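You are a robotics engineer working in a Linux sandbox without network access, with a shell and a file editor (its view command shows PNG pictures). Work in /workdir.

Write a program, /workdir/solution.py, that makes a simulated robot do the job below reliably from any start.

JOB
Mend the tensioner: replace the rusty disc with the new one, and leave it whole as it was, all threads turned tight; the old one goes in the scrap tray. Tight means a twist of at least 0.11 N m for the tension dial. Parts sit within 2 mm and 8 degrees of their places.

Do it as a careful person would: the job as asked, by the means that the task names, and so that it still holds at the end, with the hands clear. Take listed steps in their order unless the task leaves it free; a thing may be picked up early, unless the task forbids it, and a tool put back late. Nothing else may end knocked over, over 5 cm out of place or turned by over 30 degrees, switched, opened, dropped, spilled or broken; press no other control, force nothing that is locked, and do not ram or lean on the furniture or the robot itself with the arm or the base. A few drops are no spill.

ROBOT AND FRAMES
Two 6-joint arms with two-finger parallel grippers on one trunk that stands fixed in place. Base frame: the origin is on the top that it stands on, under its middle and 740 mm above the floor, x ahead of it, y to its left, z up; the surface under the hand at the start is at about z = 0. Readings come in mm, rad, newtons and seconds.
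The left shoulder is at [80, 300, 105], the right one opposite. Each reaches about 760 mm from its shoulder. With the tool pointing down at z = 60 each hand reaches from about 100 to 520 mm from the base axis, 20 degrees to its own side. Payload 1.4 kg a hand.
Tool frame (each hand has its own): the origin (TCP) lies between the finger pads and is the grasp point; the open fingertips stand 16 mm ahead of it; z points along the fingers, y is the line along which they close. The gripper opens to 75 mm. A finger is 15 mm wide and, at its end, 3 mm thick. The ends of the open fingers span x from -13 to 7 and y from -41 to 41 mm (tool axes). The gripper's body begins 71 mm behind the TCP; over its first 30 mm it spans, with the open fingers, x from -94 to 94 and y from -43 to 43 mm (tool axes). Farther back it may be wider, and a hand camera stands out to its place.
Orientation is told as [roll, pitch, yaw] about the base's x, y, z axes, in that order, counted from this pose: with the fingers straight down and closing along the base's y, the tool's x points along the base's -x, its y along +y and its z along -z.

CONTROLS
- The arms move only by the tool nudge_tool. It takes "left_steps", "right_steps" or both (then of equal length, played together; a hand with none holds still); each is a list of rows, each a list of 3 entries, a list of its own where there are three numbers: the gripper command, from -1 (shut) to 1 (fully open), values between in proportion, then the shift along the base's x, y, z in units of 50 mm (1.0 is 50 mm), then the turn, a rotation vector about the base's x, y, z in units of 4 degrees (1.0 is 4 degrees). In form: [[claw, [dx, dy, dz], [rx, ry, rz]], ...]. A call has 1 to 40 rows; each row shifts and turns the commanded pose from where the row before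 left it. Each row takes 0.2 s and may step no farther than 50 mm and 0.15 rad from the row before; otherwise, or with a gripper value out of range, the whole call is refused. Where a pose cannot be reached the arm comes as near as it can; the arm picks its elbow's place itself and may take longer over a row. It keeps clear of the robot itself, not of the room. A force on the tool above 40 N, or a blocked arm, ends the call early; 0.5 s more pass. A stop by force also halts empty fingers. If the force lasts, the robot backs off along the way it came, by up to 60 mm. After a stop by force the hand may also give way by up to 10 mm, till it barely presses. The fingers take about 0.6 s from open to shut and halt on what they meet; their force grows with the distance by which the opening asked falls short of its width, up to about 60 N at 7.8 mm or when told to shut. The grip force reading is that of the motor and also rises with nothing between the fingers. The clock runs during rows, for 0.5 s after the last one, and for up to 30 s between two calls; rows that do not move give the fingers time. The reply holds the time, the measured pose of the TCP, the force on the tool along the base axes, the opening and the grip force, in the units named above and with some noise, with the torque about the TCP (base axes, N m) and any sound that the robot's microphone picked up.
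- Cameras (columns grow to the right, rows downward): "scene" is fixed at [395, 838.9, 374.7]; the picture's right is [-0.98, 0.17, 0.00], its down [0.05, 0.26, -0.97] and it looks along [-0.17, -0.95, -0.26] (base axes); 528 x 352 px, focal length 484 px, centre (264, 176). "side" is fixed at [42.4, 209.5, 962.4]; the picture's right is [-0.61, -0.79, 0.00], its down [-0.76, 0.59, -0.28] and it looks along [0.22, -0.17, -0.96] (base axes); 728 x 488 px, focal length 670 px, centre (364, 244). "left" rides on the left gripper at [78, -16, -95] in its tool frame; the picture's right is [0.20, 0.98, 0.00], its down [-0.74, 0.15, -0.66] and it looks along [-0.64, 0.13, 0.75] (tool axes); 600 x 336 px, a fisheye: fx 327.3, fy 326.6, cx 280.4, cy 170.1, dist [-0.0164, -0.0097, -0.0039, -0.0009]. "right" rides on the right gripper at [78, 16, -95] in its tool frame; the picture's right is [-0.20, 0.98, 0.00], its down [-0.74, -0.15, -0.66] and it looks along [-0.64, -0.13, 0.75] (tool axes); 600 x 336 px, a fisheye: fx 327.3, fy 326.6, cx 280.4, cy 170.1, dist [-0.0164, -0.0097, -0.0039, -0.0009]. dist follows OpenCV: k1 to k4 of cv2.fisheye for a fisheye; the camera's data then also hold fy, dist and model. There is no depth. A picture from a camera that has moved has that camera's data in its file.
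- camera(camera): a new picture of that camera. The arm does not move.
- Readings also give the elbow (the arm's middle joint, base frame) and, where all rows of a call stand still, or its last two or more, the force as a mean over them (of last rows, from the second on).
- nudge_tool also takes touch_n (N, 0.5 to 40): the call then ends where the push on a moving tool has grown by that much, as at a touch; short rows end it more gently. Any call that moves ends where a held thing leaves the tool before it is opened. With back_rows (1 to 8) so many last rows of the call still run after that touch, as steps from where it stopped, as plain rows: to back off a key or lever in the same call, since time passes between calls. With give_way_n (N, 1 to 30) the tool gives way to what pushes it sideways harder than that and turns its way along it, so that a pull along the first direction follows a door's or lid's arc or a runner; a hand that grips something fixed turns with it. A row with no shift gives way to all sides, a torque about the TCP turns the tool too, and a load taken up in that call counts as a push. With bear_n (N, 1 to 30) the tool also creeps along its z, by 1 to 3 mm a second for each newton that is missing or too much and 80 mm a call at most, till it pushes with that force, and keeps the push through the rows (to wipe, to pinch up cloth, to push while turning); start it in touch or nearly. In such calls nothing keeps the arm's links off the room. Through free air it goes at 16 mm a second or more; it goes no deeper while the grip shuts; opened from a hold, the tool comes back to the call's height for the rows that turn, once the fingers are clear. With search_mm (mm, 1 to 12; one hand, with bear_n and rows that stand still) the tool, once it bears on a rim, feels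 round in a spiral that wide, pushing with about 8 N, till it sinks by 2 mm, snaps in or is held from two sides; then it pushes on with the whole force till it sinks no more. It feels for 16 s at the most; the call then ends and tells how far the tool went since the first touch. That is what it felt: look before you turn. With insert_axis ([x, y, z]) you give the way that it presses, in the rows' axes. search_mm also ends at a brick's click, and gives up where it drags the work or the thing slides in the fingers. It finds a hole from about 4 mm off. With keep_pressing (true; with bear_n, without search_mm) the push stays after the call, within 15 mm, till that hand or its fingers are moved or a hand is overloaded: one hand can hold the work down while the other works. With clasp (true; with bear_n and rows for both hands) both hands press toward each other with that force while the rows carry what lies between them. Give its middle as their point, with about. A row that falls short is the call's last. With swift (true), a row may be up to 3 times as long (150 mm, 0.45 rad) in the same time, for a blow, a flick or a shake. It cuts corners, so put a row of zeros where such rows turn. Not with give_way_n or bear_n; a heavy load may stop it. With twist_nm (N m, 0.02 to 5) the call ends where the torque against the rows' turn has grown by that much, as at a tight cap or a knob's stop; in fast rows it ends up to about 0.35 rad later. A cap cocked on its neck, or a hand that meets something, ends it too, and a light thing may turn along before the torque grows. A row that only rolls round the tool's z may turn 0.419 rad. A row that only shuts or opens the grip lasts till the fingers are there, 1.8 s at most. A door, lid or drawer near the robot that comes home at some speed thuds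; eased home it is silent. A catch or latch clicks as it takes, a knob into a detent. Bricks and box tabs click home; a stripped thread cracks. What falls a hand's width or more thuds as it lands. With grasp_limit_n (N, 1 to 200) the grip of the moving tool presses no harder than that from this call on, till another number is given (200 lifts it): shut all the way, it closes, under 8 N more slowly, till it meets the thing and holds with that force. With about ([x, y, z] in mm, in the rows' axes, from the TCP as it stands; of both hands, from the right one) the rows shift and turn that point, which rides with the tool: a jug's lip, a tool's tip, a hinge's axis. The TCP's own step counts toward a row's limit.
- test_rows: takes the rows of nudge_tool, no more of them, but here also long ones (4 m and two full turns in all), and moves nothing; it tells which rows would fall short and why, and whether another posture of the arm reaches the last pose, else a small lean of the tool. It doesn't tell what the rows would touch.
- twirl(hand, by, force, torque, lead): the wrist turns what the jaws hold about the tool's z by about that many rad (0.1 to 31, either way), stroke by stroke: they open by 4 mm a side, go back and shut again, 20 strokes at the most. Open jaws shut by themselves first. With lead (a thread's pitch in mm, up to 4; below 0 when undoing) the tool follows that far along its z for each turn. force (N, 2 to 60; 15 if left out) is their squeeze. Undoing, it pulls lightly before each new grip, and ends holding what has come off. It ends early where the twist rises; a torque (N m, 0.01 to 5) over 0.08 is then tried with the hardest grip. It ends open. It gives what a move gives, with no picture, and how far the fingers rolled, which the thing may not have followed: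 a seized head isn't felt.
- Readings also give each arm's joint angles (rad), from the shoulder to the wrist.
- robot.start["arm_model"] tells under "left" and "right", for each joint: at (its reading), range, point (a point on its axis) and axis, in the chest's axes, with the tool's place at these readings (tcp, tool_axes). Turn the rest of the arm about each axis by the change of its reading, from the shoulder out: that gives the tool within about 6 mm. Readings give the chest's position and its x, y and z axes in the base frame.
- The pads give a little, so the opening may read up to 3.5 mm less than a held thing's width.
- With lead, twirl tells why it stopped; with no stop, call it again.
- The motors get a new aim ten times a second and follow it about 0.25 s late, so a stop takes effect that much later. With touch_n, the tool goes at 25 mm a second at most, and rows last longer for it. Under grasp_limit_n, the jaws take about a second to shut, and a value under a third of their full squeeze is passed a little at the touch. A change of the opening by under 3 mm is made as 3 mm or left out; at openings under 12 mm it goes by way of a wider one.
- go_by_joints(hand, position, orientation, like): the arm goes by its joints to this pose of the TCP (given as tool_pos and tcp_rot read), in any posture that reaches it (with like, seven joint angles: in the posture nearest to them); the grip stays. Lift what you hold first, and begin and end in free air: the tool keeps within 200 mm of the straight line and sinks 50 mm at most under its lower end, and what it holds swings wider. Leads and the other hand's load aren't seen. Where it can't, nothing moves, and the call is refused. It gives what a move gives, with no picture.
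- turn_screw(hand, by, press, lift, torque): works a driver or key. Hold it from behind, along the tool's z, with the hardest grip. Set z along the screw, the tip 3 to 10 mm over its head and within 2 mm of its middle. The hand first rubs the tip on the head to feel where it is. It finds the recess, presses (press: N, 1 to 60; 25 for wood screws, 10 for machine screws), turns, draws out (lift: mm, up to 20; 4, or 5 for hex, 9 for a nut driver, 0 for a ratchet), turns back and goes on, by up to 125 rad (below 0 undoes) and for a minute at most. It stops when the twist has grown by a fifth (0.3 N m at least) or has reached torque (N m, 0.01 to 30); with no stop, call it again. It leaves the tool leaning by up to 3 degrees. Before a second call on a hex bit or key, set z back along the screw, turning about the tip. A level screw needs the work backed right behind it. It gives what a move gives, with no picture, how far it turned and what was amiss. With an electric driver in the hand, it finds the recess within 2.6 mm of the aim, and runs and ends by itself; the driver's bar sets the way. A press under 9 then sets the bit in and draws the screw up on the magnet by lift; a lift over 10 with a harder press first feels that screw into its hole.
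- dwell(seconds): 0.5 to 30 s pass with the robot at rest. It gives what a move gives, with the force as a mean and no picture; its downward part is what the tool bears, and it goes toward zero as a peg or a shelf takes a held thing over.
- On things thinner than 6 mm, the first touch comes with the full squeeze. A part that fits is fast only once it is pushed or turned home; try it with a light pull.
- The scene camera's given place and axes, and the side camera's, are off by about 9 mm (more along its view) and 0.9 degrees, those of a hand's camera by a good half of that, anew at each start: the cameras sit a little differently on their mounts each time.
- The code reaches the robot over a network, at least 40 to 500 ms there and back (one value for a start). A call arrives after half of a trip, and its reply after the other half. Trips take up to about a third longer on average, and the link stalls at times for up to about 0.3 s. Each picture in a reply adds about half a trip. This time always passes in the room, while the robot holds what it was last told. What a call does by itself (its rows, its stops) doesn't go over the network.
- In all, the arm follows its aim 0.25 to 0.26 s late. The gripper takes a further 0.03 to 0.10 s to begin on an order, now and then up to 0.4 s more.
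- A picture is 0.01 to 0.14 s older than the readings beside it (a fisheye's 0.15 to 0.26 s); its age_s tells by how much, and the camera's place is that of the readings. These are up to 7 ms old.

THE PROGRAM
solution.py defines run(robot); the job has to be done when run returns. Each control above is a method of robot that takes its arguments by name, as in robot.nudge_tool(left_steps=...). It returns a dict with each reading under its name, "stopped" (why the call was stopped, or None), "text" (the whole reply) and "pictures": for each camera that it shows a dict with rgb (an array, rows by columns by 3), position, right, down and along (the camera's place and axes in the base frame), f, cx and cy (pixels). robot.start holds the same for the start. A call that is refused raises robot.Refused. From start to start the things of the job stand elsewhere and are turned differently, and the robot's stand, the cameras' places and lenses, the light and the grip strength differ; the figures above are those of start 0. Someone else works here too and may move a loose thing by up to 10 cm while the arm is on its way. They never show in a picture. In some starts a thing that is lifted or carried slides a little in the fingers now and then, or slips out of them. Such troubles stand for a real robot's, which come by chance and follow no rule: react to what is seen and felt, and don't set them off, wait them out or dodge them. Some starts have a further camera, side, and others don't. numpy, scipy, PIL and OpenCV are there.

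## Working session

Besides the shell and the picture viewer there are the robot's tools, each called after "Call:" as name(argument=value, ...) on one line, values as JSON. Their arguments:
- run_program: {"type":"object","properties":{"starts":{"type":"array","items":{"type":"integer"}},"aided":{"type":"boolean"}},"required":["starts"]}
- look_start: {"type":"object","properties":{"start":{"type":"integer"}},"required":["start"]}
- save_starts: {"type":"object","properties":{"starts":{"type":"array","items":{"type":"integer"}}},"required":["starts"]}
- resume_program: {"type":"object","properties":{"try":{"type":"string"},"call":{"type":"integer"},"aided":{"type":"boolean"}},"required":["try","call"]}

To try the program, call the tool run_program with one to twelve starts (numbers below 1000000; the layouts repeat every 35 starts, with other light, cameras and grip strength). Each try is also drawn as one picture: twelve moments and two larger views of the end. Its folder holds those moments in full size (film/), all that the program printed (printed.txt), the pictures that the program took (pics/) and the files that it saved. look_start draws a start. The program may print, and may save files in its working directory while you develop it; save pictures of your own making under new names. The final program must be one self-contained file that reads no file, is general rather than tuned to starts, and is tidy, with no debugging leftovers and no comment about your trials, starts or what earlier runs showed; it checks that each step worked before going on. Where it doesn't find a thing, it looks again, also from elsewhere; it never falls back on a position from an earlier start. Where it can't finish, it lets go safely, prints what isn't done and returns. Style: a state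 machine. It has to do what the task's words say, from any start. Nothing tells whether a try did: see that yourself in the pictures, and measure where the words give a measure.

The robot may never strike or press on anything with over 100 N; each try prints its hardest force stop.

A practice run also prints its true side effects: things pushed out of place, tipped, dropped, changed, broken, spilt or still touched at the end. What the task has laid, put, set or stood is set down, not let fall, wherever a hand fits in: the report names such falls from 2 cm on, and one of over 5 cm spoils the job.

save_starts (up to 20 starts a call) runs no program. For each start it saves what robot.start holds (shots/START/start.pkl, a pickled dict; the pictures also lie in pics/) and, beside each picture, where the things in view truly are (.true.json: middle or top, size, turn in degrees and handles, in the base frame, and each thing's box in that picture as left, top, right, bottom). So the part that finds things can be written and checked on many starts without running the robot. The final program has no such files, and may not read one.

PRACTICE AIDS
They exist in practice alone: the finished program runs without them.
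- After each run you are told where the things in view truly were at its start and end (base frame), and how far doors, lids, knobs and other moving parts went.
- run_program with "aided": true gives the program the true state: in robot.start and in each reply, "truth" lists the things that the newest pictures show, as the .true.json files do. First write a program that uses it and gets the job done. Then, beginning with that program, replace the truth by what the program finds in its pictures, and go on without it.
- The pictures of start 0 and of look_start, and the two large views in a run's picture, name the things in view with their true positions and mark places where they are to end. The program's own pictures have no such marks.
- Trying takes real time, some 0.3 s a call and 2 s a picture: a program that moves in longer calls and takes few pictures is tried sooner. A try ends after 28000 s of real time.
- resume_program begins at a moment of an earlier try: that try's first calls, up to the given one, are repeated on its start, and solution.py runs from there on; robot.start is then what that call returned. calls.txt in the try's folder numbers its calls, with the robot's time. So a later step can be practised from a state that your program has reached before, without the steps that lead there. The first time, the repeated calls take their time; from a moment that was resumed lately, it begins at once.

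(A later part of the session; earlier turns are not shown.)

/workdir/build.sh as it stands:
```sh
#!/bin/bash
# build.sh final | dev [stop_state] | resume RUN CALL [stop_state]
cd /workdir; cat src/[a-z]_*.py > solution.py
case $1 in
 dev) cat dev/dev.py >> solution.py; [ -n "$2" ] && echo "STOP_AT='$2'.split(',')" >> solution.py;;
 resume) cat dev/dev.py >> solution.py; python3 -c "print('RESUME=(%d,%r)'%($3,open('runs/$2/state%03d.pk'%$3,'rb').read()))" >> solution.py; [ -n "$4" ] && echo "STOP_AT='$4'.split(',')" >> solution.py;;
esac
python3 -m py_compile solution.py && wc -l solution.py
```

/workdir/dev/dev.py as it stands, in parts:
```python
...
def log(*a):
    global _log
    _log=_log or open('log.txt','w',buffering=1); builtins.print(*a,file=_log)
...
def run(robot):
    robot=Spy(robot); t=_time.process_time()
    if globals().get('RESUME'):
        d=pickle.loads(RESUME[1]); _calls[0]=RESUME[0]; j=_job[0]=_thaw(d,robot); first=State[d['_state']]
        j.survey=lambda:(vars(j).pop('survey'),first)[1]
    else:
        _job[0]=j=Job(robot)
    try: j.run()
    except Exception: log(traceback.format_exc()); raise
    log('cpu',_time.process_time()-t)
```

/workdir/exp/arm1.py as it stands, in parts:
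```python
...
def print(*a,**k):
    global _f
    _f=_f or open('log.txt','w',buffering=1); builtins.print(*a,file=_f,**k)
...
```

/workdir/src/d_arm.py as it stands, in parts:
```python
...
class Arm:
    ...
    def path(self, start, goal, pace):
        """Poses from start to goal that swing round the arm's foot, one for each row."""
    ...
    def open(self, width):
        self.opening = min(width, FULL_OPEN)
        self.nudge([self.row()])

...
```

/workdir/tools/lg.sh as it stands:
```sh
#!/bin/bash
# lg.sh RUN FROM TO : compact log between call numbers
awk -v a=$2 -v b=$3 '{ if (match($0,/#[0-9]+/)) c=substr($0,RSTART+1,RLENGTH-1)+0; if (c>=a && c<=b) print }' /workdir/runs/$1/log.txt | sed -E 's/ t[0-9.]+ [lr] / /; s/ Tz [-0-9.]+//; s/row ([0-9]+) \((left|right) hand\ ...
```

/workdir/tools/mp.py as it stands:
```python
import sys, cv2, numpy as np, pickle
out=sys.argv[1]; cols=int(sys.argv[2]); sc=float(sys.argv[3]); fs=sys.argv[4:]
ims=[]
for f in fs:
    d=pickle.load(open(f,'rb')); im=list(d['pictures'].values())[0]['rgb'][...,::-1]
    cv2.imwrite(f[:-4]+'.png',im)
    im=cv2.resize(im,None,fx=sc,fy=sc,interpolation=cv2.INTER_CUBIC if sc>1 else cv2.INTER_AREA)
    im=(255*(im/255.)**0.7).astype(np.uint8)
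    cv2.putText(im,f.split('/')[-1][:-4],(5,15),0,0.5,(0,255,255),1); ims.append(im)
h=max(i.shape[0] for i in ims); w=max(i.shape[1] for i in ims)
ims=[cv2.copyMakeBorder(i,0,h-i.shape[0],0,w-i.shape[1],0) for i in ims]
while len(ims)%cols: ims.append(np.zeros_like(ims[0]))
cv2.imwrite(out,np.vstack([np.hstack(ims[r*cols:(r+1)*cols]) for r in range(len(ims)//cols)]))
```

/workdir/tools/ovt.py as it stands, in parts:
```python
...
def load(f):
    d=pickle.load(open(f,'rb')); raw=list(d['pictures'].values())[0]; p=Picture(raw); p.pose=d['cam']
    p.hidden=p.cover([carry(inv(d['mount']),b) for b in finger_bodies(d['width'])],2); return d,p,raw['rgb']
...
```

View /workdir/runs/015_start21/film.png

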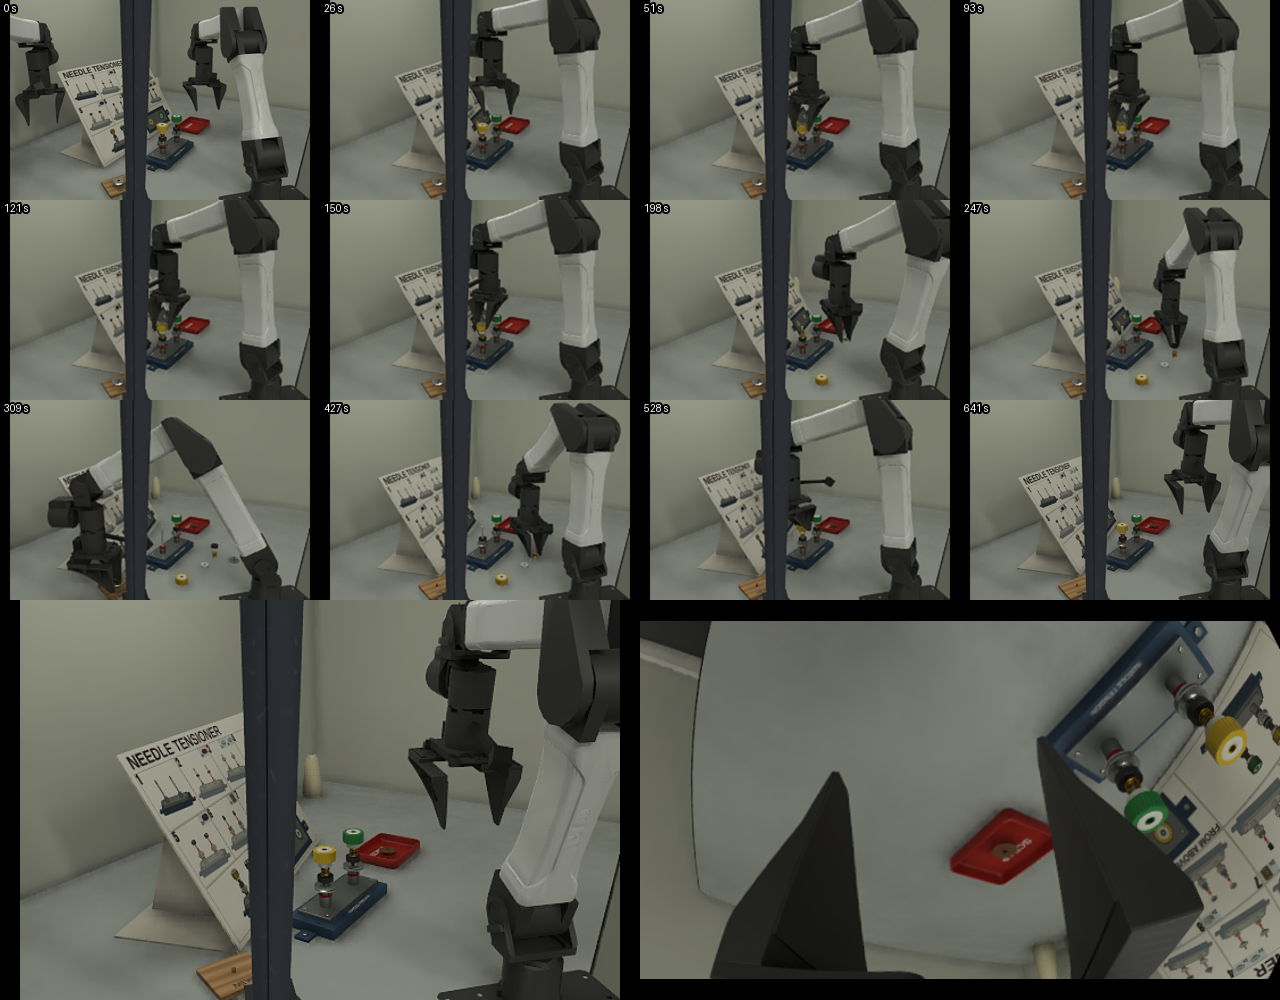

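```bash
cd /workdir && python3 - <<'E'
import sys; sys.path.insert(0,'tools'); from ed import sub
sub('dev/dev.py',"    log('cpu',_time.process_time()-t)","""    log('cpu',_time.process_time()-t)
    for c in robot.start['pictures']:
        if c in('scene','side') or j.arm and c==j.arm.side:
            o=robot.camera(camera=c); log('END',c,[(t.get('name'),t.get('middle')) for t in o.get('truth') or []])""")
E
python3 -c "
import pickle
d=pickle.load(open('runs/014_start21/224.pkl','rb')); print(d['truth'])"; ./build.sh dev
```

```text
[]
1455 solution.py
```

Call:
run_program(starts=[7,9,34,12], aided=true)

```text
start 7: the program ran to its end; ended at 709 s after 396 calls; force stops 0; side effects: none; picture: runs/016_start7/film.png
truly, at the start (base frame, mm): felt washer middle [309.0, 132.0, 44.0], turned -135.0 degrees; new disc middle [427.0, 123.0, 13.0], turned -170.0 degrees; disc middle [309.0, 132.0, 61.0], turned -135.0 degrees; release collar middle [309.0, 132.0, 70.0], turned -135.0 degrees; tension spring middle [309.0, 132.0, 82.0], turned -135.0 degrees; spring collar middle [309.0, 132.0, 94.0], turned -135.0 degrees; felt washer middle [250.0, 73.0, 44.0], turned -135.0 degrees; disc middle [250.0, 73.0, 51.0], turned -135.0 degrees; disc middle [250.0, 73.0, 61.0], turned -135.0 degrees; release collar middle [250.0, 73.0, 70.0], turned -135.0 degrees; tension spring middle [250.0, 73.0, 82.0], turned -135.0 degrees; spring collar middle [250.0, 73.0, 94.0], turned -135.0 degrees; tension dial middle [309.0, 132.0, 106.0], turned -135.0 degrees; tension dial middle [250.0, 73.0, 106.0], turned -135.0 degrees; rusty disc middle [309.0, 132.0, 51.0], turned -135.0 degrees; scrap tray top [138.0, -81.0, 4.0], turned -135.0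 degrees
truly, at the end (base frame, mm): 
The tensioner is mended.

start 9: the program ran to its end; ended at 665 s after 421 calls; force stops 0; side effects: none; picture: runs/016_start9/film.png
truly, at the start (base frame, mm): felt washer middle [309.0, 132.0, 44.0], turned -135.0 degrees; new disc middle [269.0, 223.0, 13.0], turned -137.0 degrees; disc middle [309.0, 132.0, 61.0], turned -135.0 degrees; release collar middle [309.0, 132.0, 70.0], turned -135.0 degrees; tension spring middle [309.0, 132.0, 82.0], turned -135.0 degrees; spring collar middle [309.0, 132.0, 94.0], turned -135.0 degrees; disc middle [250.0, 73.0, 51.0], turned -135.0 degrees; disc middle [250.0, 73.0, 61.0], turned -135.0 degrees; release collar middle [250.0, 73.0, 70.0], turned -135.0 degrees; tension spring middle [250.0, 73.0, 82.0], turned -135.0 degrees; tension dial middle [309.0, 132.0, 106.0], turned -135.0 degrees; tension dial middle [250.0, 73.0, 106.0], turned -135.0 degrees; rusty disc middle [309.0, 132.0, 51.0], turned -135.0 degrees; scrap tray top [138.0, -81.0, 4.0], turned -135.0 degrees; spares rest middle [269.0, 223.0, 8.0], turned -137.0 degrees; thread cone middle [265.0, -477.0, 57.0], turned -135.0 degrees
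truly, at the end (base frame, mm): felt washer middle [309.0, 133.0, 44.0], turned -135.0 degrees; new disc middle [309.0, 132.0, 51.0], turned 168.0 degrees; disc middle [309.0, 133.0, 61.0], turned -138.0 degrees; release collar middle [309.0, 132.0, 70.0], turned -136.0 degrees; tension spring middle [309.0, 132.0, 82.0], turned -136.0 degrees; spring collar middle [309.0, 132.0, 94.0], turned -177.0 degrees; felt washer middle [250.0, 73.0, 44.0], turned -135.0 degrees; disc middle [250.0, 73.0, 51.0], turned -135.0 degrees; disc middle [250.0, 73.0, 61.0], turned -135.0 degrees; release collar middle [250.0, 73.0, 70.0], turned -135.0 degrees; tension spring middle [250.0, 73.0, 82.0], turned -135.0 degrees; spring collar middle [250.0, 73.0, 94.0], turned -135.0 degrees; tension dial middle [309.0, 132.0, 106.0], turned -74.0 degrees; tension dial middle [250.0, 73.0, 106.0], turned -135.0 degrees; rusty disc middle [138.0, -83.0, 9.0], turned 156.0 degrees; scrap tray top [138.0, -81.0, 4.0], turned -135.0 degrees
Stopped in PUT_ON: the spring collar does not go onto the post
The tensioner is mended.

start 34: the program ran to its end; ended at 331 s after 221 calls; force stops 0; side effects: none; picture: runs/016_start34/film.png
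truly, at the start (base frame, mm): felt washer middle [275.0, 212.0, 44.0], turned -90.0 degrees; new disc middle [157.0, 263.0, 13.0], turned -89.0 degrees; disc middle [275.0, 212.0, 61.0], turned -90.0 degrees; release collar middle [275.0, 212.0, 70.0], turned -90.0 degrees; tension spring middle [275.0, 212.0, 82.0], turned -90.0 degrees; spring collar middle [275.0, 212.0, 94.0], turned -90.0 degrees; felt washer middle [275.0, 128.0, 44.0], turned -90.0 degrees; disc middle [275.0, 128.0, 51.0], turned -90.0 degrees; disc middle [275.0, 128.0, 61.0], turned -90.0 degrees; release collar middle [275.0, 128.0, 70.0], turned -90.0 degrees; tension spring middle [275.0, 128.0, 82.0], turned -90.0 degrees; spring collar middle [275.0, 128.0, 94.0], turned -90.0 degrees; tension dial middle [275.0, 212.0, 106.0], turned -90.0 degrees; tension dial middle [275.0, 128.0, 106.0], turned -90.0 degrees; rusty disc middle [275.0, 212.0, 51.0], turned -90.0 degrees; scrap tray top [305.0, -60.0, 4.0], turned -90.0 degrees
truly, at the end (base frame, mm): 
Stopped in SEARCH: the new disc is not in sight
Not done: the stack is not built up with the new disc; the dial has not been turned tight.

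start 12: the program ran to its end; ended at 455 s after 295 calls; force stops 0; side effects: none; picture: runs/016_start12/film.png
truly, at the start (base frame, mm): new disc middle [258.0, 353.0, 13.0], turned -91.0 degrees; disc middle [275.0, 162.0, 61.0], turned -90.0 degrees; release collar middle [275.0, 162.0, 70.0], turned -90.0 degrees; tension spring middle [275.0, 162.0, 82.0], turned -90.0 degrees; spring collar middle [275.0, 162.0, 94.0], turned -90.0 degrees; felt washer middle [275.0, 78.0, 44.0], turned -90.0 degrees; disc middle [275.0, 78.0, 51.0], turned -90.0 degrees; disc middle [275.0, 78.0, 61.0], turned -90.0 degrees; release collar middle [275.0, 78.0, 70.0], turned -90.0 degrees; tension spring middle [275.0, 78.0, 82.0], turned -90.0 degrees; spring collar middle [275.0, 78.0, 94.0], turned -90.0 degrees; tension dial middle [275.0, 162.0, 106.0], turned -90.0 degrees; tension dial middle [275.0, 78.0, 106.0], turned -90.0 degrees; rusty disc middle [275.0, 162.0, 51.0], turned -90.0 degrees; scrap tray top [305.0, -110.0, 4.0], turned -90.0 degrees; leaflet middle [545.0, 82.0, 133.0], turned -74.0 degrees
truly, at the end (base frame, mm): felt washer middle [186.0, 492.0, 2.0], turned -16.0 degrees; new disc middle [258.0, 353.0, 13.0], turned -91.0 degrees; disc middle [140.0, 443.0, 5.0], turned 2.0 degrees; release collar middle [269.0, 434.0, 4.0], turned -25.0 degrees; tension spring middle [187.0, 409.0, 8.0], turned -17.0 degrees; spring collar middle [193.0, -13.0, 4.0], turned -123.0 degrees; felt washer middle [275.0, 78.0, 44.0], turned -90.0 degrees; disc middle [275.0, 78.0, 51.0], turned -90.0 degrees; disc middle [275.0, 78.0, 61.0], turned -90.0 degrees; release collar middle [275.0, 78.0, 70.0], turned -90.0 degrees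; tension spring middle [275.0, 78.0, 82.0], turned -90.0 degrees; spring collar middle [275.0, 78.0, 94.0], turned -90.0 degrees; tension dial middle [154.0, 141.0, 8.0], turned -43.0 degrees; tension dial middle [275.0, 78.0, 106.0], turned -90.0 degrees; rusty disc middle [196.0, 485.0, 8.0], turned -11.0 degrees; scrap tray top [305.0, -110.0, 4.0], turned -90.0 degrees
Stopped in TAKE_OFF: too many attempts
Not done: the rusty disc is not in the scrap tray; the stack is not built up with the new disc; the dial has not been turned tight.
```

```bash
cd /workdir; grep '^==' runs/016_start12/log.txt | tr '\n' ';' | sed 's/== //g; s/ at call//g'; echo; grep -A0 'tensioner \[' runs/016_start*/log.txt; tools/lg.sh 016_start12 150 215 | grep -v "look$"
```

```text
SURVEY 0 ;CALIBRATE 5 ;UNSCREW 21 ;PARK 80 tension dial;TAKE_OFF 88 ;PARK 101 spring collar;TAKE_OFF 109 ;PARK 122 tension spring;TAKE_OFF 130 ;PARK 139 release collar;TAKE_OFF 147 ;PARK 156 upper disc;TAKE_OFF 167 ;TAKE_OFF 182 ;TAKE_OFF 193 ;TAKE_OFF 204 ;TAKE_OFF 213 ;TAKE_OFF 222 ;TAKE_OFF 231 ;TAKE_OFF 247 ;TAKE_OFF 258 ;TAKE_OFF 267 ;TAKE_OFF 276 ;LET_GO 289 ;RETREAT 289 ;
runs/016_start12/log.txt:    tensioner [278.9  122.97   0.  ] -91.08561852909745 yellow 46 lean 0.0 rest ((262.1242980957031, 351.3363342285156), (76.5530776977539, 72.6594467163086), 87.70223999023438) tray ((303.846435546875, -102.96932220458984), (94.36430358886719, 138.22962951660156), 0.40842801332473755)
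--
runs/016_start34/log.txt:    tensioner [279.27 184.42   0.  ] -93.12420105526422 yellow 46 lean 0.0 rest ((165.26171875, 281.5957336425781), (72.71902465820312, 70.41105651855469), 87.67495727539062) tray ((295.4647216796875, -44.128387451171875), (133.65695190429688, 96.8690185546875), 87.24971008300781)
--
runs/016_start7/log.txt:    tensioner [278.28  86.91   0.  ] -133.93227442157243 yellow 46 lean 0.0 rest ((409.39691162109375, 106.27143859863281), (96.0916519165039, 80.71688842773438), 11.735067367553711) tray ((139.34608459472656, -98.79902648925781), (131.68597412109375, 100.16983795166016), 46.31088638305664)
--
runs/016_start9/log.txt:    tensioner [266.95  95.17   0.  ] -135.9182273915422 yellow 46 lean 0.0 rest ((254.49659729003906, 213.364990234375), (75.54303741455078, 69.7100830078125), 41.360904693603516) tray ((121.38297271728516, -85.99190521240234), (132.03521728515625, 99.94971466064453), 44.336429595947266)
 #150 n8 [280.3 164.1 82.6] tilt [0.1 -0.3] F [-0.4, -0.6, 1.0] w 31.9 
 #151 look tens 149 tcp-post [-0.07 -0.41 81.83]
 #152 n3 [280.1 164.4 77.2] tilt [-0.1 0.3] F [-0.2, 0.9, 1.0] w 31.9 tn=6.0 
 #153 look tens 151 tcp-post [0.68 -0.25 77.39]
 #154 n1 [280.5 165. 75.9] tilt [-0.3 0.3] F [-0.4, -0.8, 0.1] w 15.0 gl=28.0 
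 #155 look tens 170 tcp-post [0.65 -0.23 75.76] held 20/0.67 pt [-0.01 0.21 19.89] dz 0.00 tilt [0.5 0.5] rel [0.66 0.07 55.87]
 #156 n10 [278.9 164.1 134.5] tilt [-0.2 0.6] F [-0.1, 1.2, -1.2] w 15.0 
== PARK at call 156 upper disc
 stance [231.7 476.97 0.78] [0. 0.]
 #158 n16 [231.6 478.7 94.6] tilt [0.8 0.4] F [-0.8, -0.8, -0.5] w 15.0 
 #159 look held 26/0.84 pt [0.36 0.11 19.89] dz 0.00 tilt [0.3 -0.1]
 bare [231.7 476.97 0.78] False
 stance [147.7 452.97 0.64] [0. 0.]
 #161 n7 [149.8 450.4 87.3] tilt [-0.1 -0.2] F [0.0, 0.1, -0.4] w 15.0 
 #162 look held 31/1.00 pt [-0.18 0.29 19.89] dz -0.01 tilt [-2. 0.4]
 bare [147.7 452.97 0.64] True
 #163 n6 [147.1 452.9 33.1] tilt [-0.1 -0.2] F [0.7, 0.4, 0.0] w 15.0 
 #164 n14 [146.3 453.8 22. ] tilt [0. -0.] F [0.1, -0.2, -0.3] w 15.0 tn=3.0 
 #165 n1 [145.9 453. 21.3] tilt [0. -0.2] F [-0.2, 1.0, 0.6] w 30.0 
 #166 n5 [146.4 452.3 54.9] tilt [-0. -0.3] F [0.4, 0.6, 0.1] w 30.0 
 stands [146.12 454.08 2.1 ]
 find upper disc [146.12 454.08 2.1 ] 10 -> [144.95 451.25 1.97] (44, 1.0)
== TAKE_OFF at call 167 
 #168 n21 [279.9 165.3 143.9] tilt [0.4 -0. ] F [0.2, -0.3, -0.3] w 48.1 
 #169 look tens 192 tcp-post [1.16 -0.4 144.23]
 #170 n9 [279.8 166.1 68.2] tilt [0.1 0. ] F [-0.9, 0.2, -0.5] w 48.1 
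 #171 look tens 121 tcp-post [-0.66 2.43 67.84]
 #172 n3 [279.4 165.7 64.7] tilt [-0.3 0.4] F [-0.6, 0.4, -0.4] w 48.1 tn=6.0 
 #173 look tens 114 tcp-post [0.12 1.55 64.64]
 #174 n2 [281.6 164.5 64.1] tilt [0. -0.1] F [-0.4, 0.4, -0.1] w 48.1 tn=6.0 
 #175 look tens 119 tcp-post [1.7 -0.46 63.78]
 #176 n2 [281.2 164.7 64. ] tilt [0. -0.1] F [0.4, 0.0, -0.1] w 48.1 tn=6.0 
 #177 look tens 115 tcp-post [1.35 -0.37 64.14]
 #178 n2 [279.6 163.6 65.4] tilt [0.1 -0.1] F [0.6, -0.5, -0.2] w 48.1 tn=6.0 
 #179 look tens 114 tcp-post [0.18 -1.13 65.13]
 #180 n1 [279.4 165.2 65.7] tilt [0.3 0.2] F [1.0, 1.4, -0.4] w 5.7 gl=28.0 
 #181 n1 [278.3 163.9 66. ] tilt [0.2 0. ] F [-0.9, 0.2, 0.0] w 50.4 
 #182 n9 [278.9 164. 139.6] tilt [0. 0.] F [0.3, 0.3, 0.1] w 50.4 
== TAKE_OFF at call 182 
 #183 n4 [279.7 165.1 141.9] tilt [0.1 0. ] F [-0.8, 0.2, -0.5] w 47.3 
 #184 look tens 198 tcp-post [0.04 -2.01 142.72]
 #185 n9 [280.3 163.5 70.4] tilt [0.2 -0.1] F [0.7, -0.2, 0.0] w 47.3 
 #186 look tens 123 tcp-post [0.18 -0.1 69.97]
 #187 n3 [278.7 165.2 63.6] tilt [-0. -0.3] F [0.2, 0.4, 1.3] w 47.3 tn=6.0 
 #188 look tens 116 tcp-post [-1.29 0.22 63.44]
 #189 n2 [280.6 164.9 64.4] tilt [0. -0.3] F [-0.4, 0.4, -0.4] w 47.3 tn=6.0 
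 #190 look tens 111 tcp-post [1.02 -0.58 64.72]
 #191 n1 [281. 164. 64.7] tilt [-0.3 -0.1] F [-0.6, 0.0, -0.4] w 5.5 gl=28.0 
 #192 n1 [281.1 164.1 64.7] tilt [-0.1 0.2] F [-0.6, -0.1, -0.1] w 50.4 
 #193 n9 [281.8 163.7 139.4] tilt [-0.1 0. ] F [0.2, 0.4, -0.1] w 50.4 
== TAKE_OFF at call 193 
 #194 n4 [279.9 164.6 140.3] tilt [-0.3 0.2] F [-1.0, 0.0, -0.4] w 47.3 
 #195 look tens 190 tcp-post [1.36 -0.63 140.42]
 #196 n9 [278.4 164.8 73.3] tilt [0.5 -0.4] F [0.1, -0.6, 0.4] w 47.3 
 #197 look tens 125 tcp-post [-2.19 0.52 73.05]
 #198 n4 [281.4 165.3 63.5] tilt [-0.2 0.1] F [-0.6, 0.7, 0.3] w 47.3 tn=6.0 
 #199 look tens 112 tcp-post [1.02 0.16 63.62]
 #200 n2 [280.6 164.8 64.7] tilt [0. 0.] F [0.6, 1.0, -0.3] w 47.3 tn=6.0 
 #201 look tens 115 tcp-post [1.35 -0.41 64.53]
 #202 n1 [280.8 164.3 64.5] tilt [-0.1 -0. ] F [-0.5, 0.3, -0.1] w 5.5 gl=28.0 
 #203 n1 [280.8 164.2 64.5] tilt [-0.1 -0. ] F [0.7, 0.1, 0.2] w 50.4 
 #204 n9 [281.3 163.9 139.3] tilt [-0. -0.1] F [-0.5, 0.4, 0.0] w 50.4 
== TAKE_OFF at call 204 
 #205 n4 [280.5 164.7 139.7] tilt [-0.2 0. ] F [-0.1, -0.4, -0.1] w 47.3 
 #206 look tens 197 tcp-post [1.93 -1.04 140.27]
 #207 n9 [278.5 164.9 71.5] tilt [0.5 -0.1] F [-0.9, 0.2, 0.0] w 47.3 
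 #208 look tens 127 tcp-post [-1.96 1.24 71.14]
 #209 n4 [280. 165.3 64.8] tilt [0. 0.3] F [-0.3, -0.2, -0.1] w 47.3 tn=6.0 
 #210 look tens 115 tcp-post [-0.12 0.46 64.64]
 #211 n1 [279.6 165.4 63.9] tilt [-0.2 0. ] F [0.4, -0.4, 0.5] w 5.5 gl=28.0 
 #212 n1 [279.5 165.4 63.9] tilt [-0.2 0.1] F [-0.1, 0.8, 0.9] w 50.4 
 #213 n9 [280.6 164.5 140.2] tilt [-0.2 0.1] F [-0.7, 0.2, 0.3] w 50.4 
== TAKE_OFF at call 213 
 #214 n4 [280.3 165. 138.1] tilt [-0.3 0.1] F [0.6, -0.2, 0.8] w 47.3 
 #215 look tens 195 tcp-post [1.88 -1.16 138.19]
```

View /workdir/runs/016_start12/film.png

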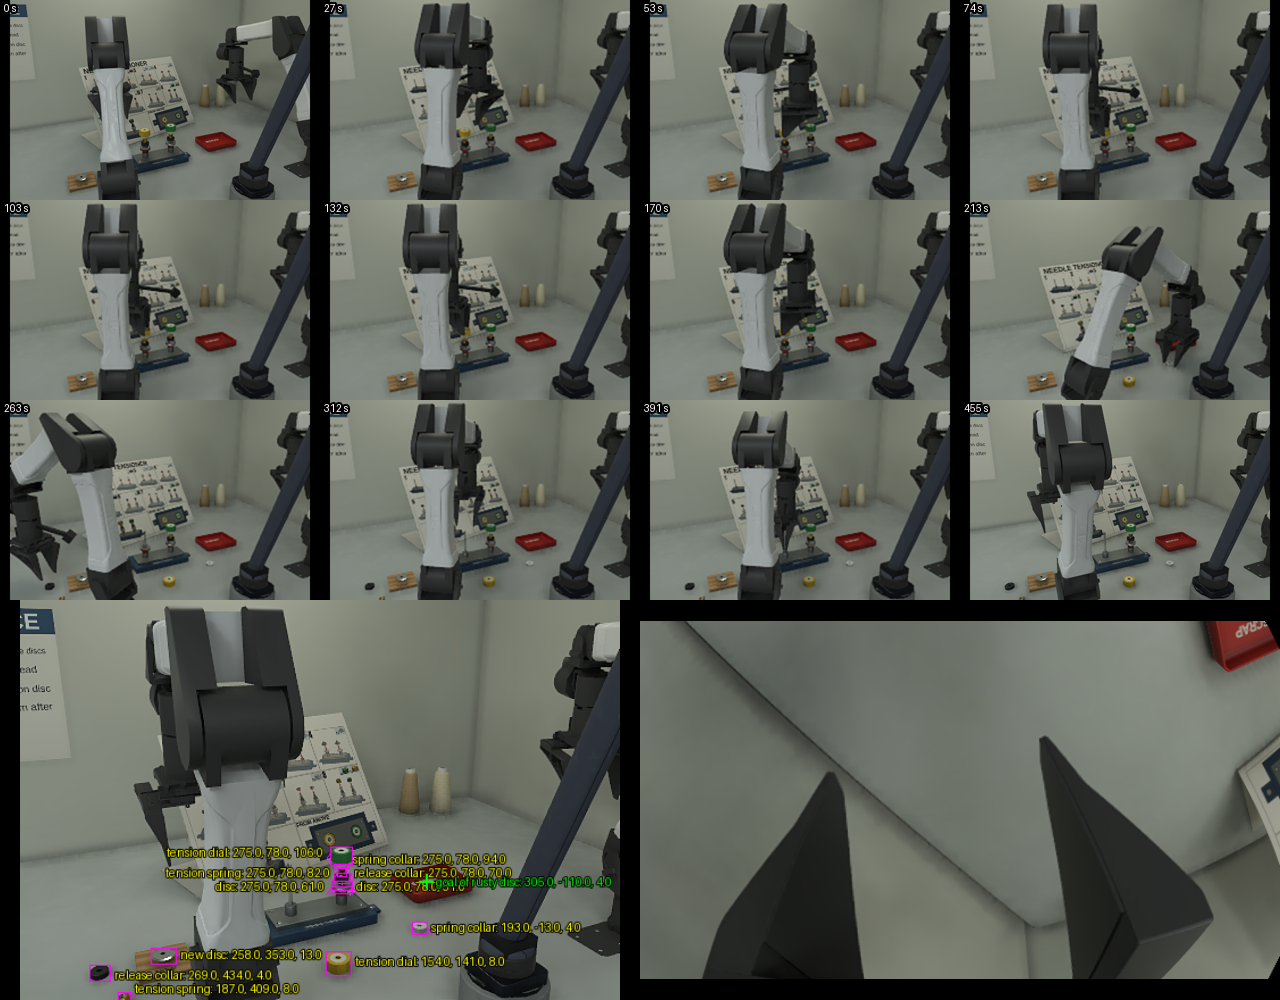

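```bash
cd /workdir && python3 tools/mp.py tmp/o.png 3 0.9 runs/016_start12/{149,153,155,159,162,167}.pkl; for i in 149 153 155 159 162 167 169; do python3 -c "
import pickle
d=pickle.load(open('runs/016_start12/$i.pkl','rb')); print($i,[(t['name'],t.get('middle')) for t in d['truth'] if t.get('middle') and t['middle'][1]>100])"; done
```

```text
149 []
153 []
155 []
159 []
162 []
167 []
169 []
```

View /workdir/tmp/o.png

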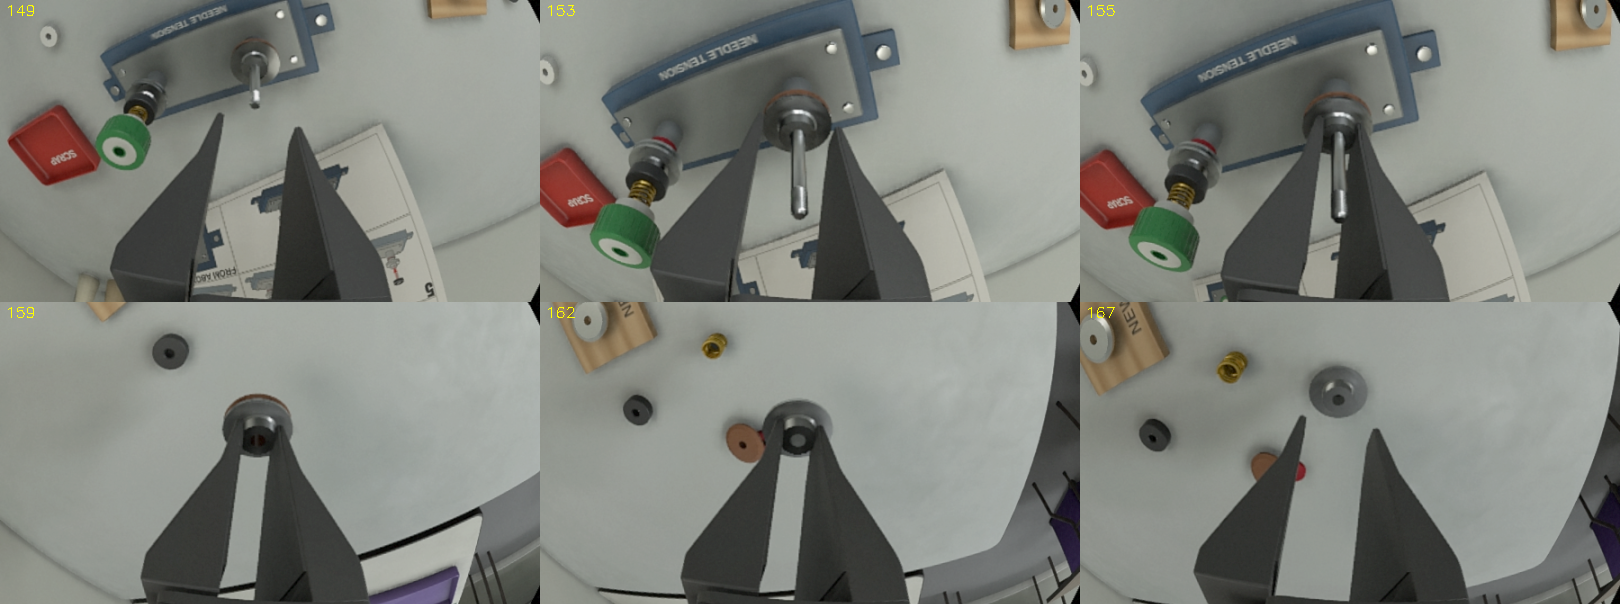

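```bash
cd /workdir && for s in 7 9 34; do grep '^==' runs/016_start$s/log.txt | tr '\n' ';' | sed 's/== //g; s/ at call//g'; echo; grep END runs/016_start$s/log.txt | cut -c1-300; done; grep -n '#15[4-9] t\|#16[0-4] t' runs/016_start12/log.txt | cut -c1-50
```

```text
SURVEY 0 ;CALIBRATE 5 ;UNSCREW 21 ;PARK 85 tension dial;TAKE_OFF 93 ;PARK 106 spring collar;TAKE_OFF 114 ;PARK 125 tension spring;TAKE_OFF 133 ;PARK 144 release collar;TAKE_OFF 152 ;PARK 168 upper disc;TAKE_OFF 176 ;SCRAP 191 rusty disc;SEARCH 201 new disc;PICK 204 new disc;SEARCH 208 new disc;PICK 211 new disc;PUT_ON 226 new disc;PICK 236 upper disc;PUT_ON 245 upper disc;PICK 255 release collar;PUT_ON 264 release collar;PICK 274 tension spring;PUT_ON 287 tension spring;PICK 295 spring collar;PUT_ON 304 spring collar;PICK 320 tension dial;PUT_ON 329 tension dial;SCREW_ON 338 ;TIGHTEN 383 ;RETREAT 390 ;
END scene []
END left []
END side []
SURVEY 0 ;CALIBRATE 5 ;UNSCREW 21 ;PARK 78 tension dial;TAKE_OFF 86 ;PARK 102 spring collar;TAKE_OFF 110 ;PARK 119 tension spring;TAKE_OFF 127 ;PARK 138 release collar;TAKE_OFF 146 ;PARK 159 upper disc;TAKE_OFF 167 ;SCRAP 180 rusty disc;SEARCH 190 new disc;PICK 193 new disc;PUT_ON 202 new disc;PICK 212 upper disc;PUT_ON 221 upper disc;PICK 235 release collar;PUT_ON 244 release collar;PICK 252 tension spring;PUT_ON 261 tension spring;PICK 271 spring collar;PUT_ON 284 spring collar;LET_GO 305 spring collar;PARK 305 spring collar;RECOVER 307 spring collar;SEARCH 309 spring collar;PICK 312 spring collar;PUT_ON 321 spring collar;PICK 341 tension dial;PUT_ON 350 tension dial;SCREW_ON 359 ;TIGHTEN 408 ;RETREAT 415 ;
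END scene [('new disc', None), ('disc', None), ('release collar', None), ('tension spring', None), ('felt washer', None), ('disc', None), ('disc', None), ('release collar', None), ('tension spring', None), ('spring collar', None), ('tension dial', None), ('tension dial', None), ('rusty disc', None),
END left [('felt washer', None), ('new disc', None), ('disc', None), ('release collar', None), ('tension spring', None), ('spring collar', None), ('felt washer', None), ('disc', None), ('disc', None), ('release collar', None), ('tension spring', None), ('spring collar', None), ('tension dial', None)
END side [('felt washer', None), ('new disc', None), ('disc', None), ('release collar', None), ('tension spring', None), ('spring collar', None), ('felt washer', None), ('disc', None), ('disc', None), ('release collar', None), ('tension spring', None), ('spring collar', None), ('tension dial', None)
SURVEY 0 ;CALIBRATE 5 ;UNSCREW 21 ;PARK 78 tension dial;TAKE_OFF 86 ;PARK 99 spring collar;TAKE_OFF 107 ;PARK 123 tension spring;TAKE_OFF 131 ;PARK 146 release collar;TAKE_OFF 154 ;PARK 163 upper disc;TAKE_OFF 171 ;SCRAP 184 rusty disc;SEARCH 194 new disc;LET_GO 215 ;RETREAT 215 ;
END scene []
END left []
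END side []
181:  #154 t273.2 l n1 [280.5 165.   75.9] tilt [-
183:  #156 t276.3 l n10 [278.9 164.1 134.5] tilt [
186:  #158 t280.3 l n16 [231.6 478.7  94.6] tilt [
190:  #161 t282.8 l n7 [149.8 450.4  87.3] tilt [-
193:  #163 t284.9 l n6 [147.1 452.9  33.1] tilt [-
194:  #164 t288.3 l n14 [146.3 453.8  22. ] tilt [
```

```bash
cd /workdir && python3 -c "
import pickle,glob
for s in (7,9,12,34):
    fs=sorted(glob.glob(f'runs/016_start{s}/*.pkl')); print(s,[len(pickle.load(open(f,'rb'))['truth'] or []) for f in fs[::6]])
print(pickle.load(open('runs/016_start12/159.pkl','rb'))['truth'][:3])
"; tools/lg.sh 016_start9 280 341 | grep -v "look$"
```

```text
7 [16, 16, 16, 16, 16, 16, 16, 16, 16, 16, 0, 0, 0, 0, 0, 0, 0, 0, 0]
9 [16, 16, 16, 16, 16, 16, 16, 16, 16, 16, 16, 16, 16, 16, 16, 16, 16, 16, 16, 16, 16]
12 [16, 16, 16, 16, 16, 16, 16, 16, 16, 16, 16, 16, 16, 16, 16]
34 [16, 16, 16, 16, 16, 16, 16, 16, 16, 0, 0]
[{'name': 'new disc', 'centre': [258.0, 353.0, 13.0], 'size': [32.0, 32.0, 10.0], 'yaw': -91.0, 'tilt': 180, 'foot_top_z': [8.0, 18.0]}, {'name': 'disc', 'centre': [224.0, 473.0, 79.0], 'size': [32.0, 32.0, 10.0], 'yaw': -12.0, 'tilt': 2, 'foot_top_z': [74.0, 85.0]}, {'name': 'release collar', 'centre': [269.0, 434.0, 4.0], 'size': [24.0, 24.0, 8.0], 'yaw': -25.0, 'tilt': 0, 'foot_top_z': [0.0, 8.0]}]
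 find spring collar [307.37 280.4 -0.38] 8 -> [307.41 279.9 -0.48] (49, 0.94)
 #281 n2 [308.9 279.9 17.1] tilt [0.4 0.5] F [0.8, 0.4, 0.8] w 42.3 tn=6.0 
 find spring collar [307.41 279.9 -0.38] 8 -> [307.15 279.92 -0.48] (49, 0.94)
 #283 n1 [308.6 279.5 16.9] tilt [0.6 0.2] F [1.2, 0.3, 2.4] w 20.6 gl=28.0 
 #284 n3 [305. 279.8 33.4] tilt [-0.2 0.2] F [-0.6, -0.7, 0.2] w 20.6 
== PUT_ON at call 284 spring collar
 #285 n12 [298.4 123.4 142. ] tilt [0.4 -0.2] F [-0.8, -0.1, -0.6] w 20.5 
 #286 look tens 144 tcp-post [0.89 -0.8 142.2 ] held 18/0.50 pt [1.64 0. 17.22] dz -0.02 tilt [0.3 0.1] rel [-0.32 0.11 124.97]
 #287 n3 [298.2 123.2 131.3] tilt [-0.2 0. ] F [-0.4, -0.5, 0.4] w 20.5 
 #288 look tens 142 tcp-post [1.28 -1.42 131.5 ] held 17/0.47 pt [1.64 0. 17.22] dz -0.03 tilt [0.4 0.4] rel [-0.06 -0.46 114.27]
 #289 n17 [298.5 123.4 110.3] tilt [-0.1 0. ] F [-0.5, -0.1, -0.6] w 20.5 tn=3.0 STOP14 
 #290 look tens 149 tcp-post [1.11 -0.9 110.11] held 25/0.69 pt [3.55 -0.63 17.22] dz -0.02 tilt [1.6 0.6] rel [-2.15 0.72 92.9 ]
 #291 n7 [298.3 123.7 110.1] tilt [-0.1 0. ] F [0.1, -0.4, -0.1] w 20.5 tn=3.0 STOP4 
 #292 look tens 150 tcp-post [1.18 -0.9 110.11] held 24/0.67 pt [3.71 -0.78 17.22] dz -0.01 tilt [1.7 1. ] rel [-2.31 0.72 92.9 ]
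 #293 n7 [298.3 123.6 109.9] tilt [-0.3 0.1] F [0.0, -0.3, 0.3] w 20.5 tn=3.0 STOP3 
 #294 look tens 150 tcp-post [1.2 -0.87 109.85] held 24/0.67 pt [3.7 -0.82 17.22] dz -0.01 tilt [1.6 1. ] rel [-2.33 0.73 92.64]
 #295 n6 [298.4 123.7 110.1] tilt [-0.2 0.1] F [0.7, -0.9, -0.2] w 20.5 tn=5.0 STOP5 
 #296 look tens 150 tcp-post [1.16 -0.84 110.15] held 25/0.69 pt [3.71 -0.8 17.22] dz -0.01 tilt [1.6 1. ] rel [-2.36 0.76 92.94]
 #297 n7 [297.4 122.5 111.1] tilt [0.4 -0.2] F [0.5, 0.8, 0.0] w 20.5 tn=5.0 STOP6 
 #298 look tens 149 tcp-post [0.98 -0.84 111.2 ] held 25/0.69 pt [3.79 -0.74 17.22] dz -0.03 tilt [1.5 1. ] rel [-2.42 0.76 93.95]
 #299 n7 [298.7 124.4 109.9] tilt [0. 0.] F [0.0, 0.2, 0.5] w 20.5 tn=5.0 STOP6 
 #300 look tens 149 tcp-post [1.07 -0.9 110.04] held 26/0.72 pt [3.76 -0.82 17.22] dz -0.02 tilt [1.7 1. ] rel [-2.43 0.68 92.82]
 #301 n7 [298.2 123.6 110.2] tilt [0. 0.] F [-1.1, 0.4, 0.3] w 20.5 tn=7.0 STOP7 
 #302 look tens 148 tcp-post [1.08 -0.85 110.32] held 26/0.72 pt [3.68 -0.77 17.22] dz -0.01 tilt [1.6 1. ] rel [-2.32 0.72 93.09]
 #303 n7 [298.2 123.7 109.7] tilt [0. 0.1] F [-0.2, 0.5, -0.1] w 20.5 tn=7.0 STOP7 
 #304 look tens 150 tcp-post [1.06 -0.79 109.98] held 25/0.69 pt [3.66 -0.83 17.22] dz -0.01 tilt [1.6 1.1] rel [-2.37 0.73 92.75]
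 #305 n4 [298.9 122.7 134.5] tilt [0.2 -0.1] F [-1.1, 0.9, -1.4] w 20.5 
== LET_GO at call 305 spring collar
== PARK at call 305 spring collar
 stance [309.12 280.39 -0.38] [0. 0.]
 #307 n10 [312.8 281.3 87.1] tilt [0. -0.1] F [1.2, 0.3, 0.0] w 0.0 STOP10 the held thing left the tool; the commanded heard:thud
== RECOVER at call 307 spring collar
 #308 n1 [312.8 280.9 86.8] tilt [0. 0.] F [0.3, 0.3, 0.2] w 38.0 
 #309 n7 [313.3 282.5 139.8] tilt [-0.2 0. ] F [-0.3, -0.2, 0.0] w 38.0 
== SEARCH at call 309 spring collar
 #311 n5 [281.9 294.4 149.7] tilt [0.2 0. ] F [0.0, 0.1, -0.6] w 75.0 
 find spring collar [257.57 218.79 8.14] 22 -> None (25, 0.69)
 find spring collar [312.82 281.3 -0.37] 150 -> [317.58 279.48 -0.42] (0, 0.0)
== PICK at call 312 spring collar
 stance [317.58 279.48 -0.42] [20. 0.]
 #314 n6 [315.4 280.2 64.6] tilt [0.2 -0. ] F [1.2, -0.3, 0.3] w 42.3 
 find spring collar [317.58 279.48 -0.42] 25 -> [317.98 279.2 -0.49] (45, 0.87)
 #316 n6 [319.5 279.3 23.6] tilt [-0.1 -0. ] F [0.3, -0.9, 0.4] w 42.3 
 find spring collar [317.98 279.2 -0.42] 8 -> [318.12 278.63 -0.5 ] (47, 0.9)
 #318 n4 [319. 278.7 17.1] tilt [0.1 -0. ] F [-0.5, -0.7, 1.0] w 42.3 tn=6.0 
 find spring collar [318.12 278.63 -0.42] 8 -> [318.47 278.4 -0.49] (42, 0.81)
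 #320 n1 [319.2 279. 16.8] tilt [0.3 0.2] F [1.6, -0.3, 2.3] w 20.9 gl=28.0 
 #321 n3 [319. 277.9 33.1] tilt [-0.5 0.2] F [0.0, 0.7, -0.8] w 20.9 
== PUT_ON at call 321 spring collar
 #322 n13 [296.4 125. 142.5] tilt [0. -0.5] F [-0.8, 0.1, -0.6] w 20.9 
 #323 look tens 144 tcp-post [-0.93 0.66 142.14] held 26/0.74 pt [0.73 -0.13 17.25] dz 0.01 tilt [-0.8 -1.4] rel [-1.57 0.83 124.89]
 #324 n3 [298.8 123.8 131.6] tilt [-0. -0.2] F [0.4, -0.3, -0.4] w 20.9 
 #325 look tens 146 tcp-post [1.71 -0.5 131.53] held 24/0.69 pt [0.74 -0.16 17.25] dz 0.01 tilt [-0.9 -1.5] rel [0.99 -0.24 114.29]
 #326 n2 [298.7 124. 129. ] tilt [0.1 0.1] F [0.3, 0.0, 0.0] w 20.9 
 #327 look tens 143 tcp-post [1.98 0.22 129.28] held 25/0.71 pt [0.8 -0.22 17.25] dz 0.01 tilt [-1. -1.9] rel [1.2 0.56 112.03]
 #328 n2 [297.7 124.4 126.5] tilt [-0.3 0.3] F [1.5, 0.2, 0.6] w 20.9 
 #329 look tens 150 tcp-post [0.71 0.31 126.35] held 28/0.80 pt [0.77 -0.16 17.25] dz 0.01 tilt [-1.1 -1.5] rel [-0.08 0.72 109.11]
 #330 n2 [297.5 124.4 127.5] tilt [-0. -0.] F [0.7, 0.0, 0.8] w 20.9 
 #331 look tens 147 tcp-post [0.39 -0.36 127.22] held 29/0.83 pt [0.77 -0.18 17.25] dz 0.01 tilt [-1.1 -1.7] rel [-0.36 -0.05 109.98]
 #332 n15 [297.7 123.7 114.6] tilt [0.1 -0. ] F [0.0, 0.0, 0.1] w 20.9 tn=3.0 STOP10 
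 #333 look tens 146 tcp-post [0.69 -0.67 114.54] held 28/0.82 pt [0.79 -0.15 17.25] dz 0.03 tilt [-0.4 -1.4] rel [0.02 -0.35 97.29]
 #334 n9 [297.7 123.6 114.5] tilt [0.2 -0.1] F [0.1, 0.2, -1.6] w 20.8 tn=3.0 STOP3 
 #335 look tens 148 tcp-post [0.72 -0.73 114.55] held 28/0.82 pt [0.78 -0.15 17.25] dz 0.03 tilt [-0.3 -1.4] rel [0.06 -0.41 97.31]
 #336 n9 [297.8 123.7 115.2] tilt [0.3 -0.2] F [-0.6, 1.4, 0.5] w 20.8 tn=3.0 STOP3 
 #337 look tens 149 tcp-post [0.68 -0.64 115.29] held 26/0.76 pt [0.75 -0.1 17.25] dz 0.02 tilt [-0.4 -1.2] rel [0.13 -0.33 98.04]
 #338 n9 [297.9 124.1 109.6] tilt [0.6 -0.2] F [1.0, -1.1, 0.5] w 20.8 tn=5.0 STOP8 
 #339 look tens 146 tcp-post [0.6 -0.59 109.49] held 28/0.82 pt [0.82 -0.16 17.25] dz 0.01 tilt [-0.2 -1.6] rel [0.01 -0.32 92.23]
 #340 n1 [297.7 123.5 109.3] tilt [0.5 -0.3] F [-1.0, -0.2, 1.2] w 35.8 
 #341 n5 [295.9 124.2 138.7] tilt [0.2 -0.1] F [-0.9, 0.5, -0.6] w 35.8 
== PICK at call 341 tension dial
 stance [357.43 231.22 -0.43] [0. 0.]
```

```bash
cd /workdir && cat > tools/tr.py <<'E'
# tr.py RUN names(comma) calls... : true places
import pickle,sys,glob,os
run=sys.argv[1]; names=sys.argv[2].split(',')
cs=[]
for a in sys.argv[3:]:
    lo,_,hi=a.partition('-'); cs+=range(int(lo),int(hi or lo)+1)
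for c in cs:
    f=f'/workdir/runs/{run}/{c:03d}.pkl'
    if not os.path.exists(f): continue
    d=pickle.load(open(f,'rb')); T=d['truth'] or []
    g=[t['centre'] for t in T if t['name']=='tension dial'][-1:] or [[1e9]*3]
    print(c,d['state'],'tcp z %.1f'%d['pose'][2,3],*[f"| {t['name']} {t['centre']} tilt {t.get('tilt')} z {t.get('foot_top_z')}" for t in T if any(n==t['name'] or n in t['name'] and n!='disc' for n in names) and abs(t['centre'][0]-g[0][0])+abs(t['centre'][1]-g[0][1])>3])
E
python3 tools/tr.py 016_start9 spring 262-270 282-292 304 311 319-339 351
```

```text
263 PUT_ON tcp z 145.1 | tension spring [307.0, 134.0, 136.0] tilt 1 z [128.0, 144.0] | spring collar [316.0, 287.0, 4.0] tilt 0 z [0.0, 8.0]
265 PUT_ON tcp z 132.9 | tension spring [309.0, 132.0, 124.0] tilt 1 z [116.0, 132.0] | spring collar [316.0, 287.0, 4.0] tilt 0 z [0.0, 8.0]
267 PUT_ON tcp z 130.1 | tension spring [309.0, 133.0, 121.0] tilt 0 z [113.0, 129.0] | spring collar [316.0, 287.0, 4.0] tilt 0 z [0.0, 8.0]
269 PUT_ON tcp z 90.8 | tension spring [309.0, 132.0, 82.0] tilt 0 z [74.0, 90.0] | spring collar [316.0, 287.0, 4.0] tilt 0 z [0.0, 8.0]
282 PICK tcp z 17.1 | tension spring [309.0, 132.0, 82.0] tilt 0 z [74.0, 90.0] | spring collar [316.0, 287.0, 4.0] tilt 0 z [0.0, 8.0]
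286 PUT_ON tcp z 142.0 | tension spring [309.0, 132.0, 82.0] tilt 0 z [74.0, 90.0] | spring collar [308.0, 132.0, 126.0] tilt 0 z [122.0, 130.0]
288 PUT_ON tcp z 131.3 | tension spring [309.0, 132.0, 82.0] tilt 0 z [74.0, 90.0] | spring collar [309.0, 132.0, 116.0] tilt 1 z [111.0, 120.0]
290 PUT_ON tcp z 110.3 | tension spring [309.0, 132.0, 82.0] tilt 0 z [74.0, 90.0] | spring collar [309.0, 132.0, 94.0] tilt 1 z [90.0, 98.0]
292 PUT_ON tcp z 110.1 | tension spring [309.0, 132.0, 82.0] tilt 0 z [74.0, 90.0] | spring collar [309.0, 132.0, 94.0] tilt 1 z [90.0, 98.0]
304 PUT_ON tcp z 109.7 | tension spring [309.0, 132.0, 82.0] tilt 0 z [74.0, 90.0] | spring collar [309.0, 133.0, 94.0] tilt 0 z [90.0, 98.0]
319 PICK tcp z 17.1 | tension spring [309.0, 132.0, 82.0] tilt 0 z [74.0, 90.0] | spring collar [327.0, 285.0, 4.0] tilt 0 z [0.0, 8.0]
323 PUT_ON tcp z 142.5 | tension spring [309.0, 132.0, 82.0] tilt 0 z [74.0, 90.0] | spring collar [307.0, 133.0, 129.0] tilt 10 z [122.0, 135.0]
325 PUT_ON tcp z 131.6 | tension spring [309.0, 132.0, 82.0] tilt 0 z [74.0, 90.0] | spring collar [310.0, 132.0, 118.0] tilt 9 z [112.0, 125.0]
327 PUT_ON tcp z 129.0 | tension spring [309.0, 132.0, 82.0] tilt 0 z [74.0, 90.0] | spring collar [310.0, 133.0, 116.0] tilt 9 z [110.0, 123.0]
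329 PUT_ON tcp z 126.5 | tension spring [309.0, 132.0, 82.0] tilt 0 z [74.0, 90.0] | spring collar [309.0, 133.0, 113.0] tilt 9 z [107.0, 120.0]
331 PUT_ON tcp z 127.5 | tension spring [309.0, 132.0, 82.0] tilt 0 z [74.0, 90.0] | spring collar [308.0, 132.0, 114.0] tilt 9 z [108.0, 121.0]
333 PUT_ON tcp z 114.6 | tension spring [309.0, 132.0, 82.0] tilt 0 z [74.0, 90.0] | spring collar [309.0, 132.0, 102.0] tilt 9 z [95.0, 108.0]
335 PUT_ON tcp z 114.5 | tension spring [309.0, 132.0, 82.0] tilt 0 z [74.0, 90.0] | spring collar [309.0, 132.0, 102.0] tilt 9 z [95.0, 108.0]
337 PUT_ON tcp z 115.2 | tension spring [309.0, 132.0, 82.0] tilt 0 z [74.0, 90.0] | spring collar [309.0, 132.0, 102.0] tilt 9 z [96.0, 109.0]
339 PUT_ON tcp z 109.6 | tension spring [309.0, 132.0, 82.0] tilt 0 z [74.0, 90.0] | spring collar [309.0, 132.0, 97.0] tilt 9 z [90.0, 103.0]
```

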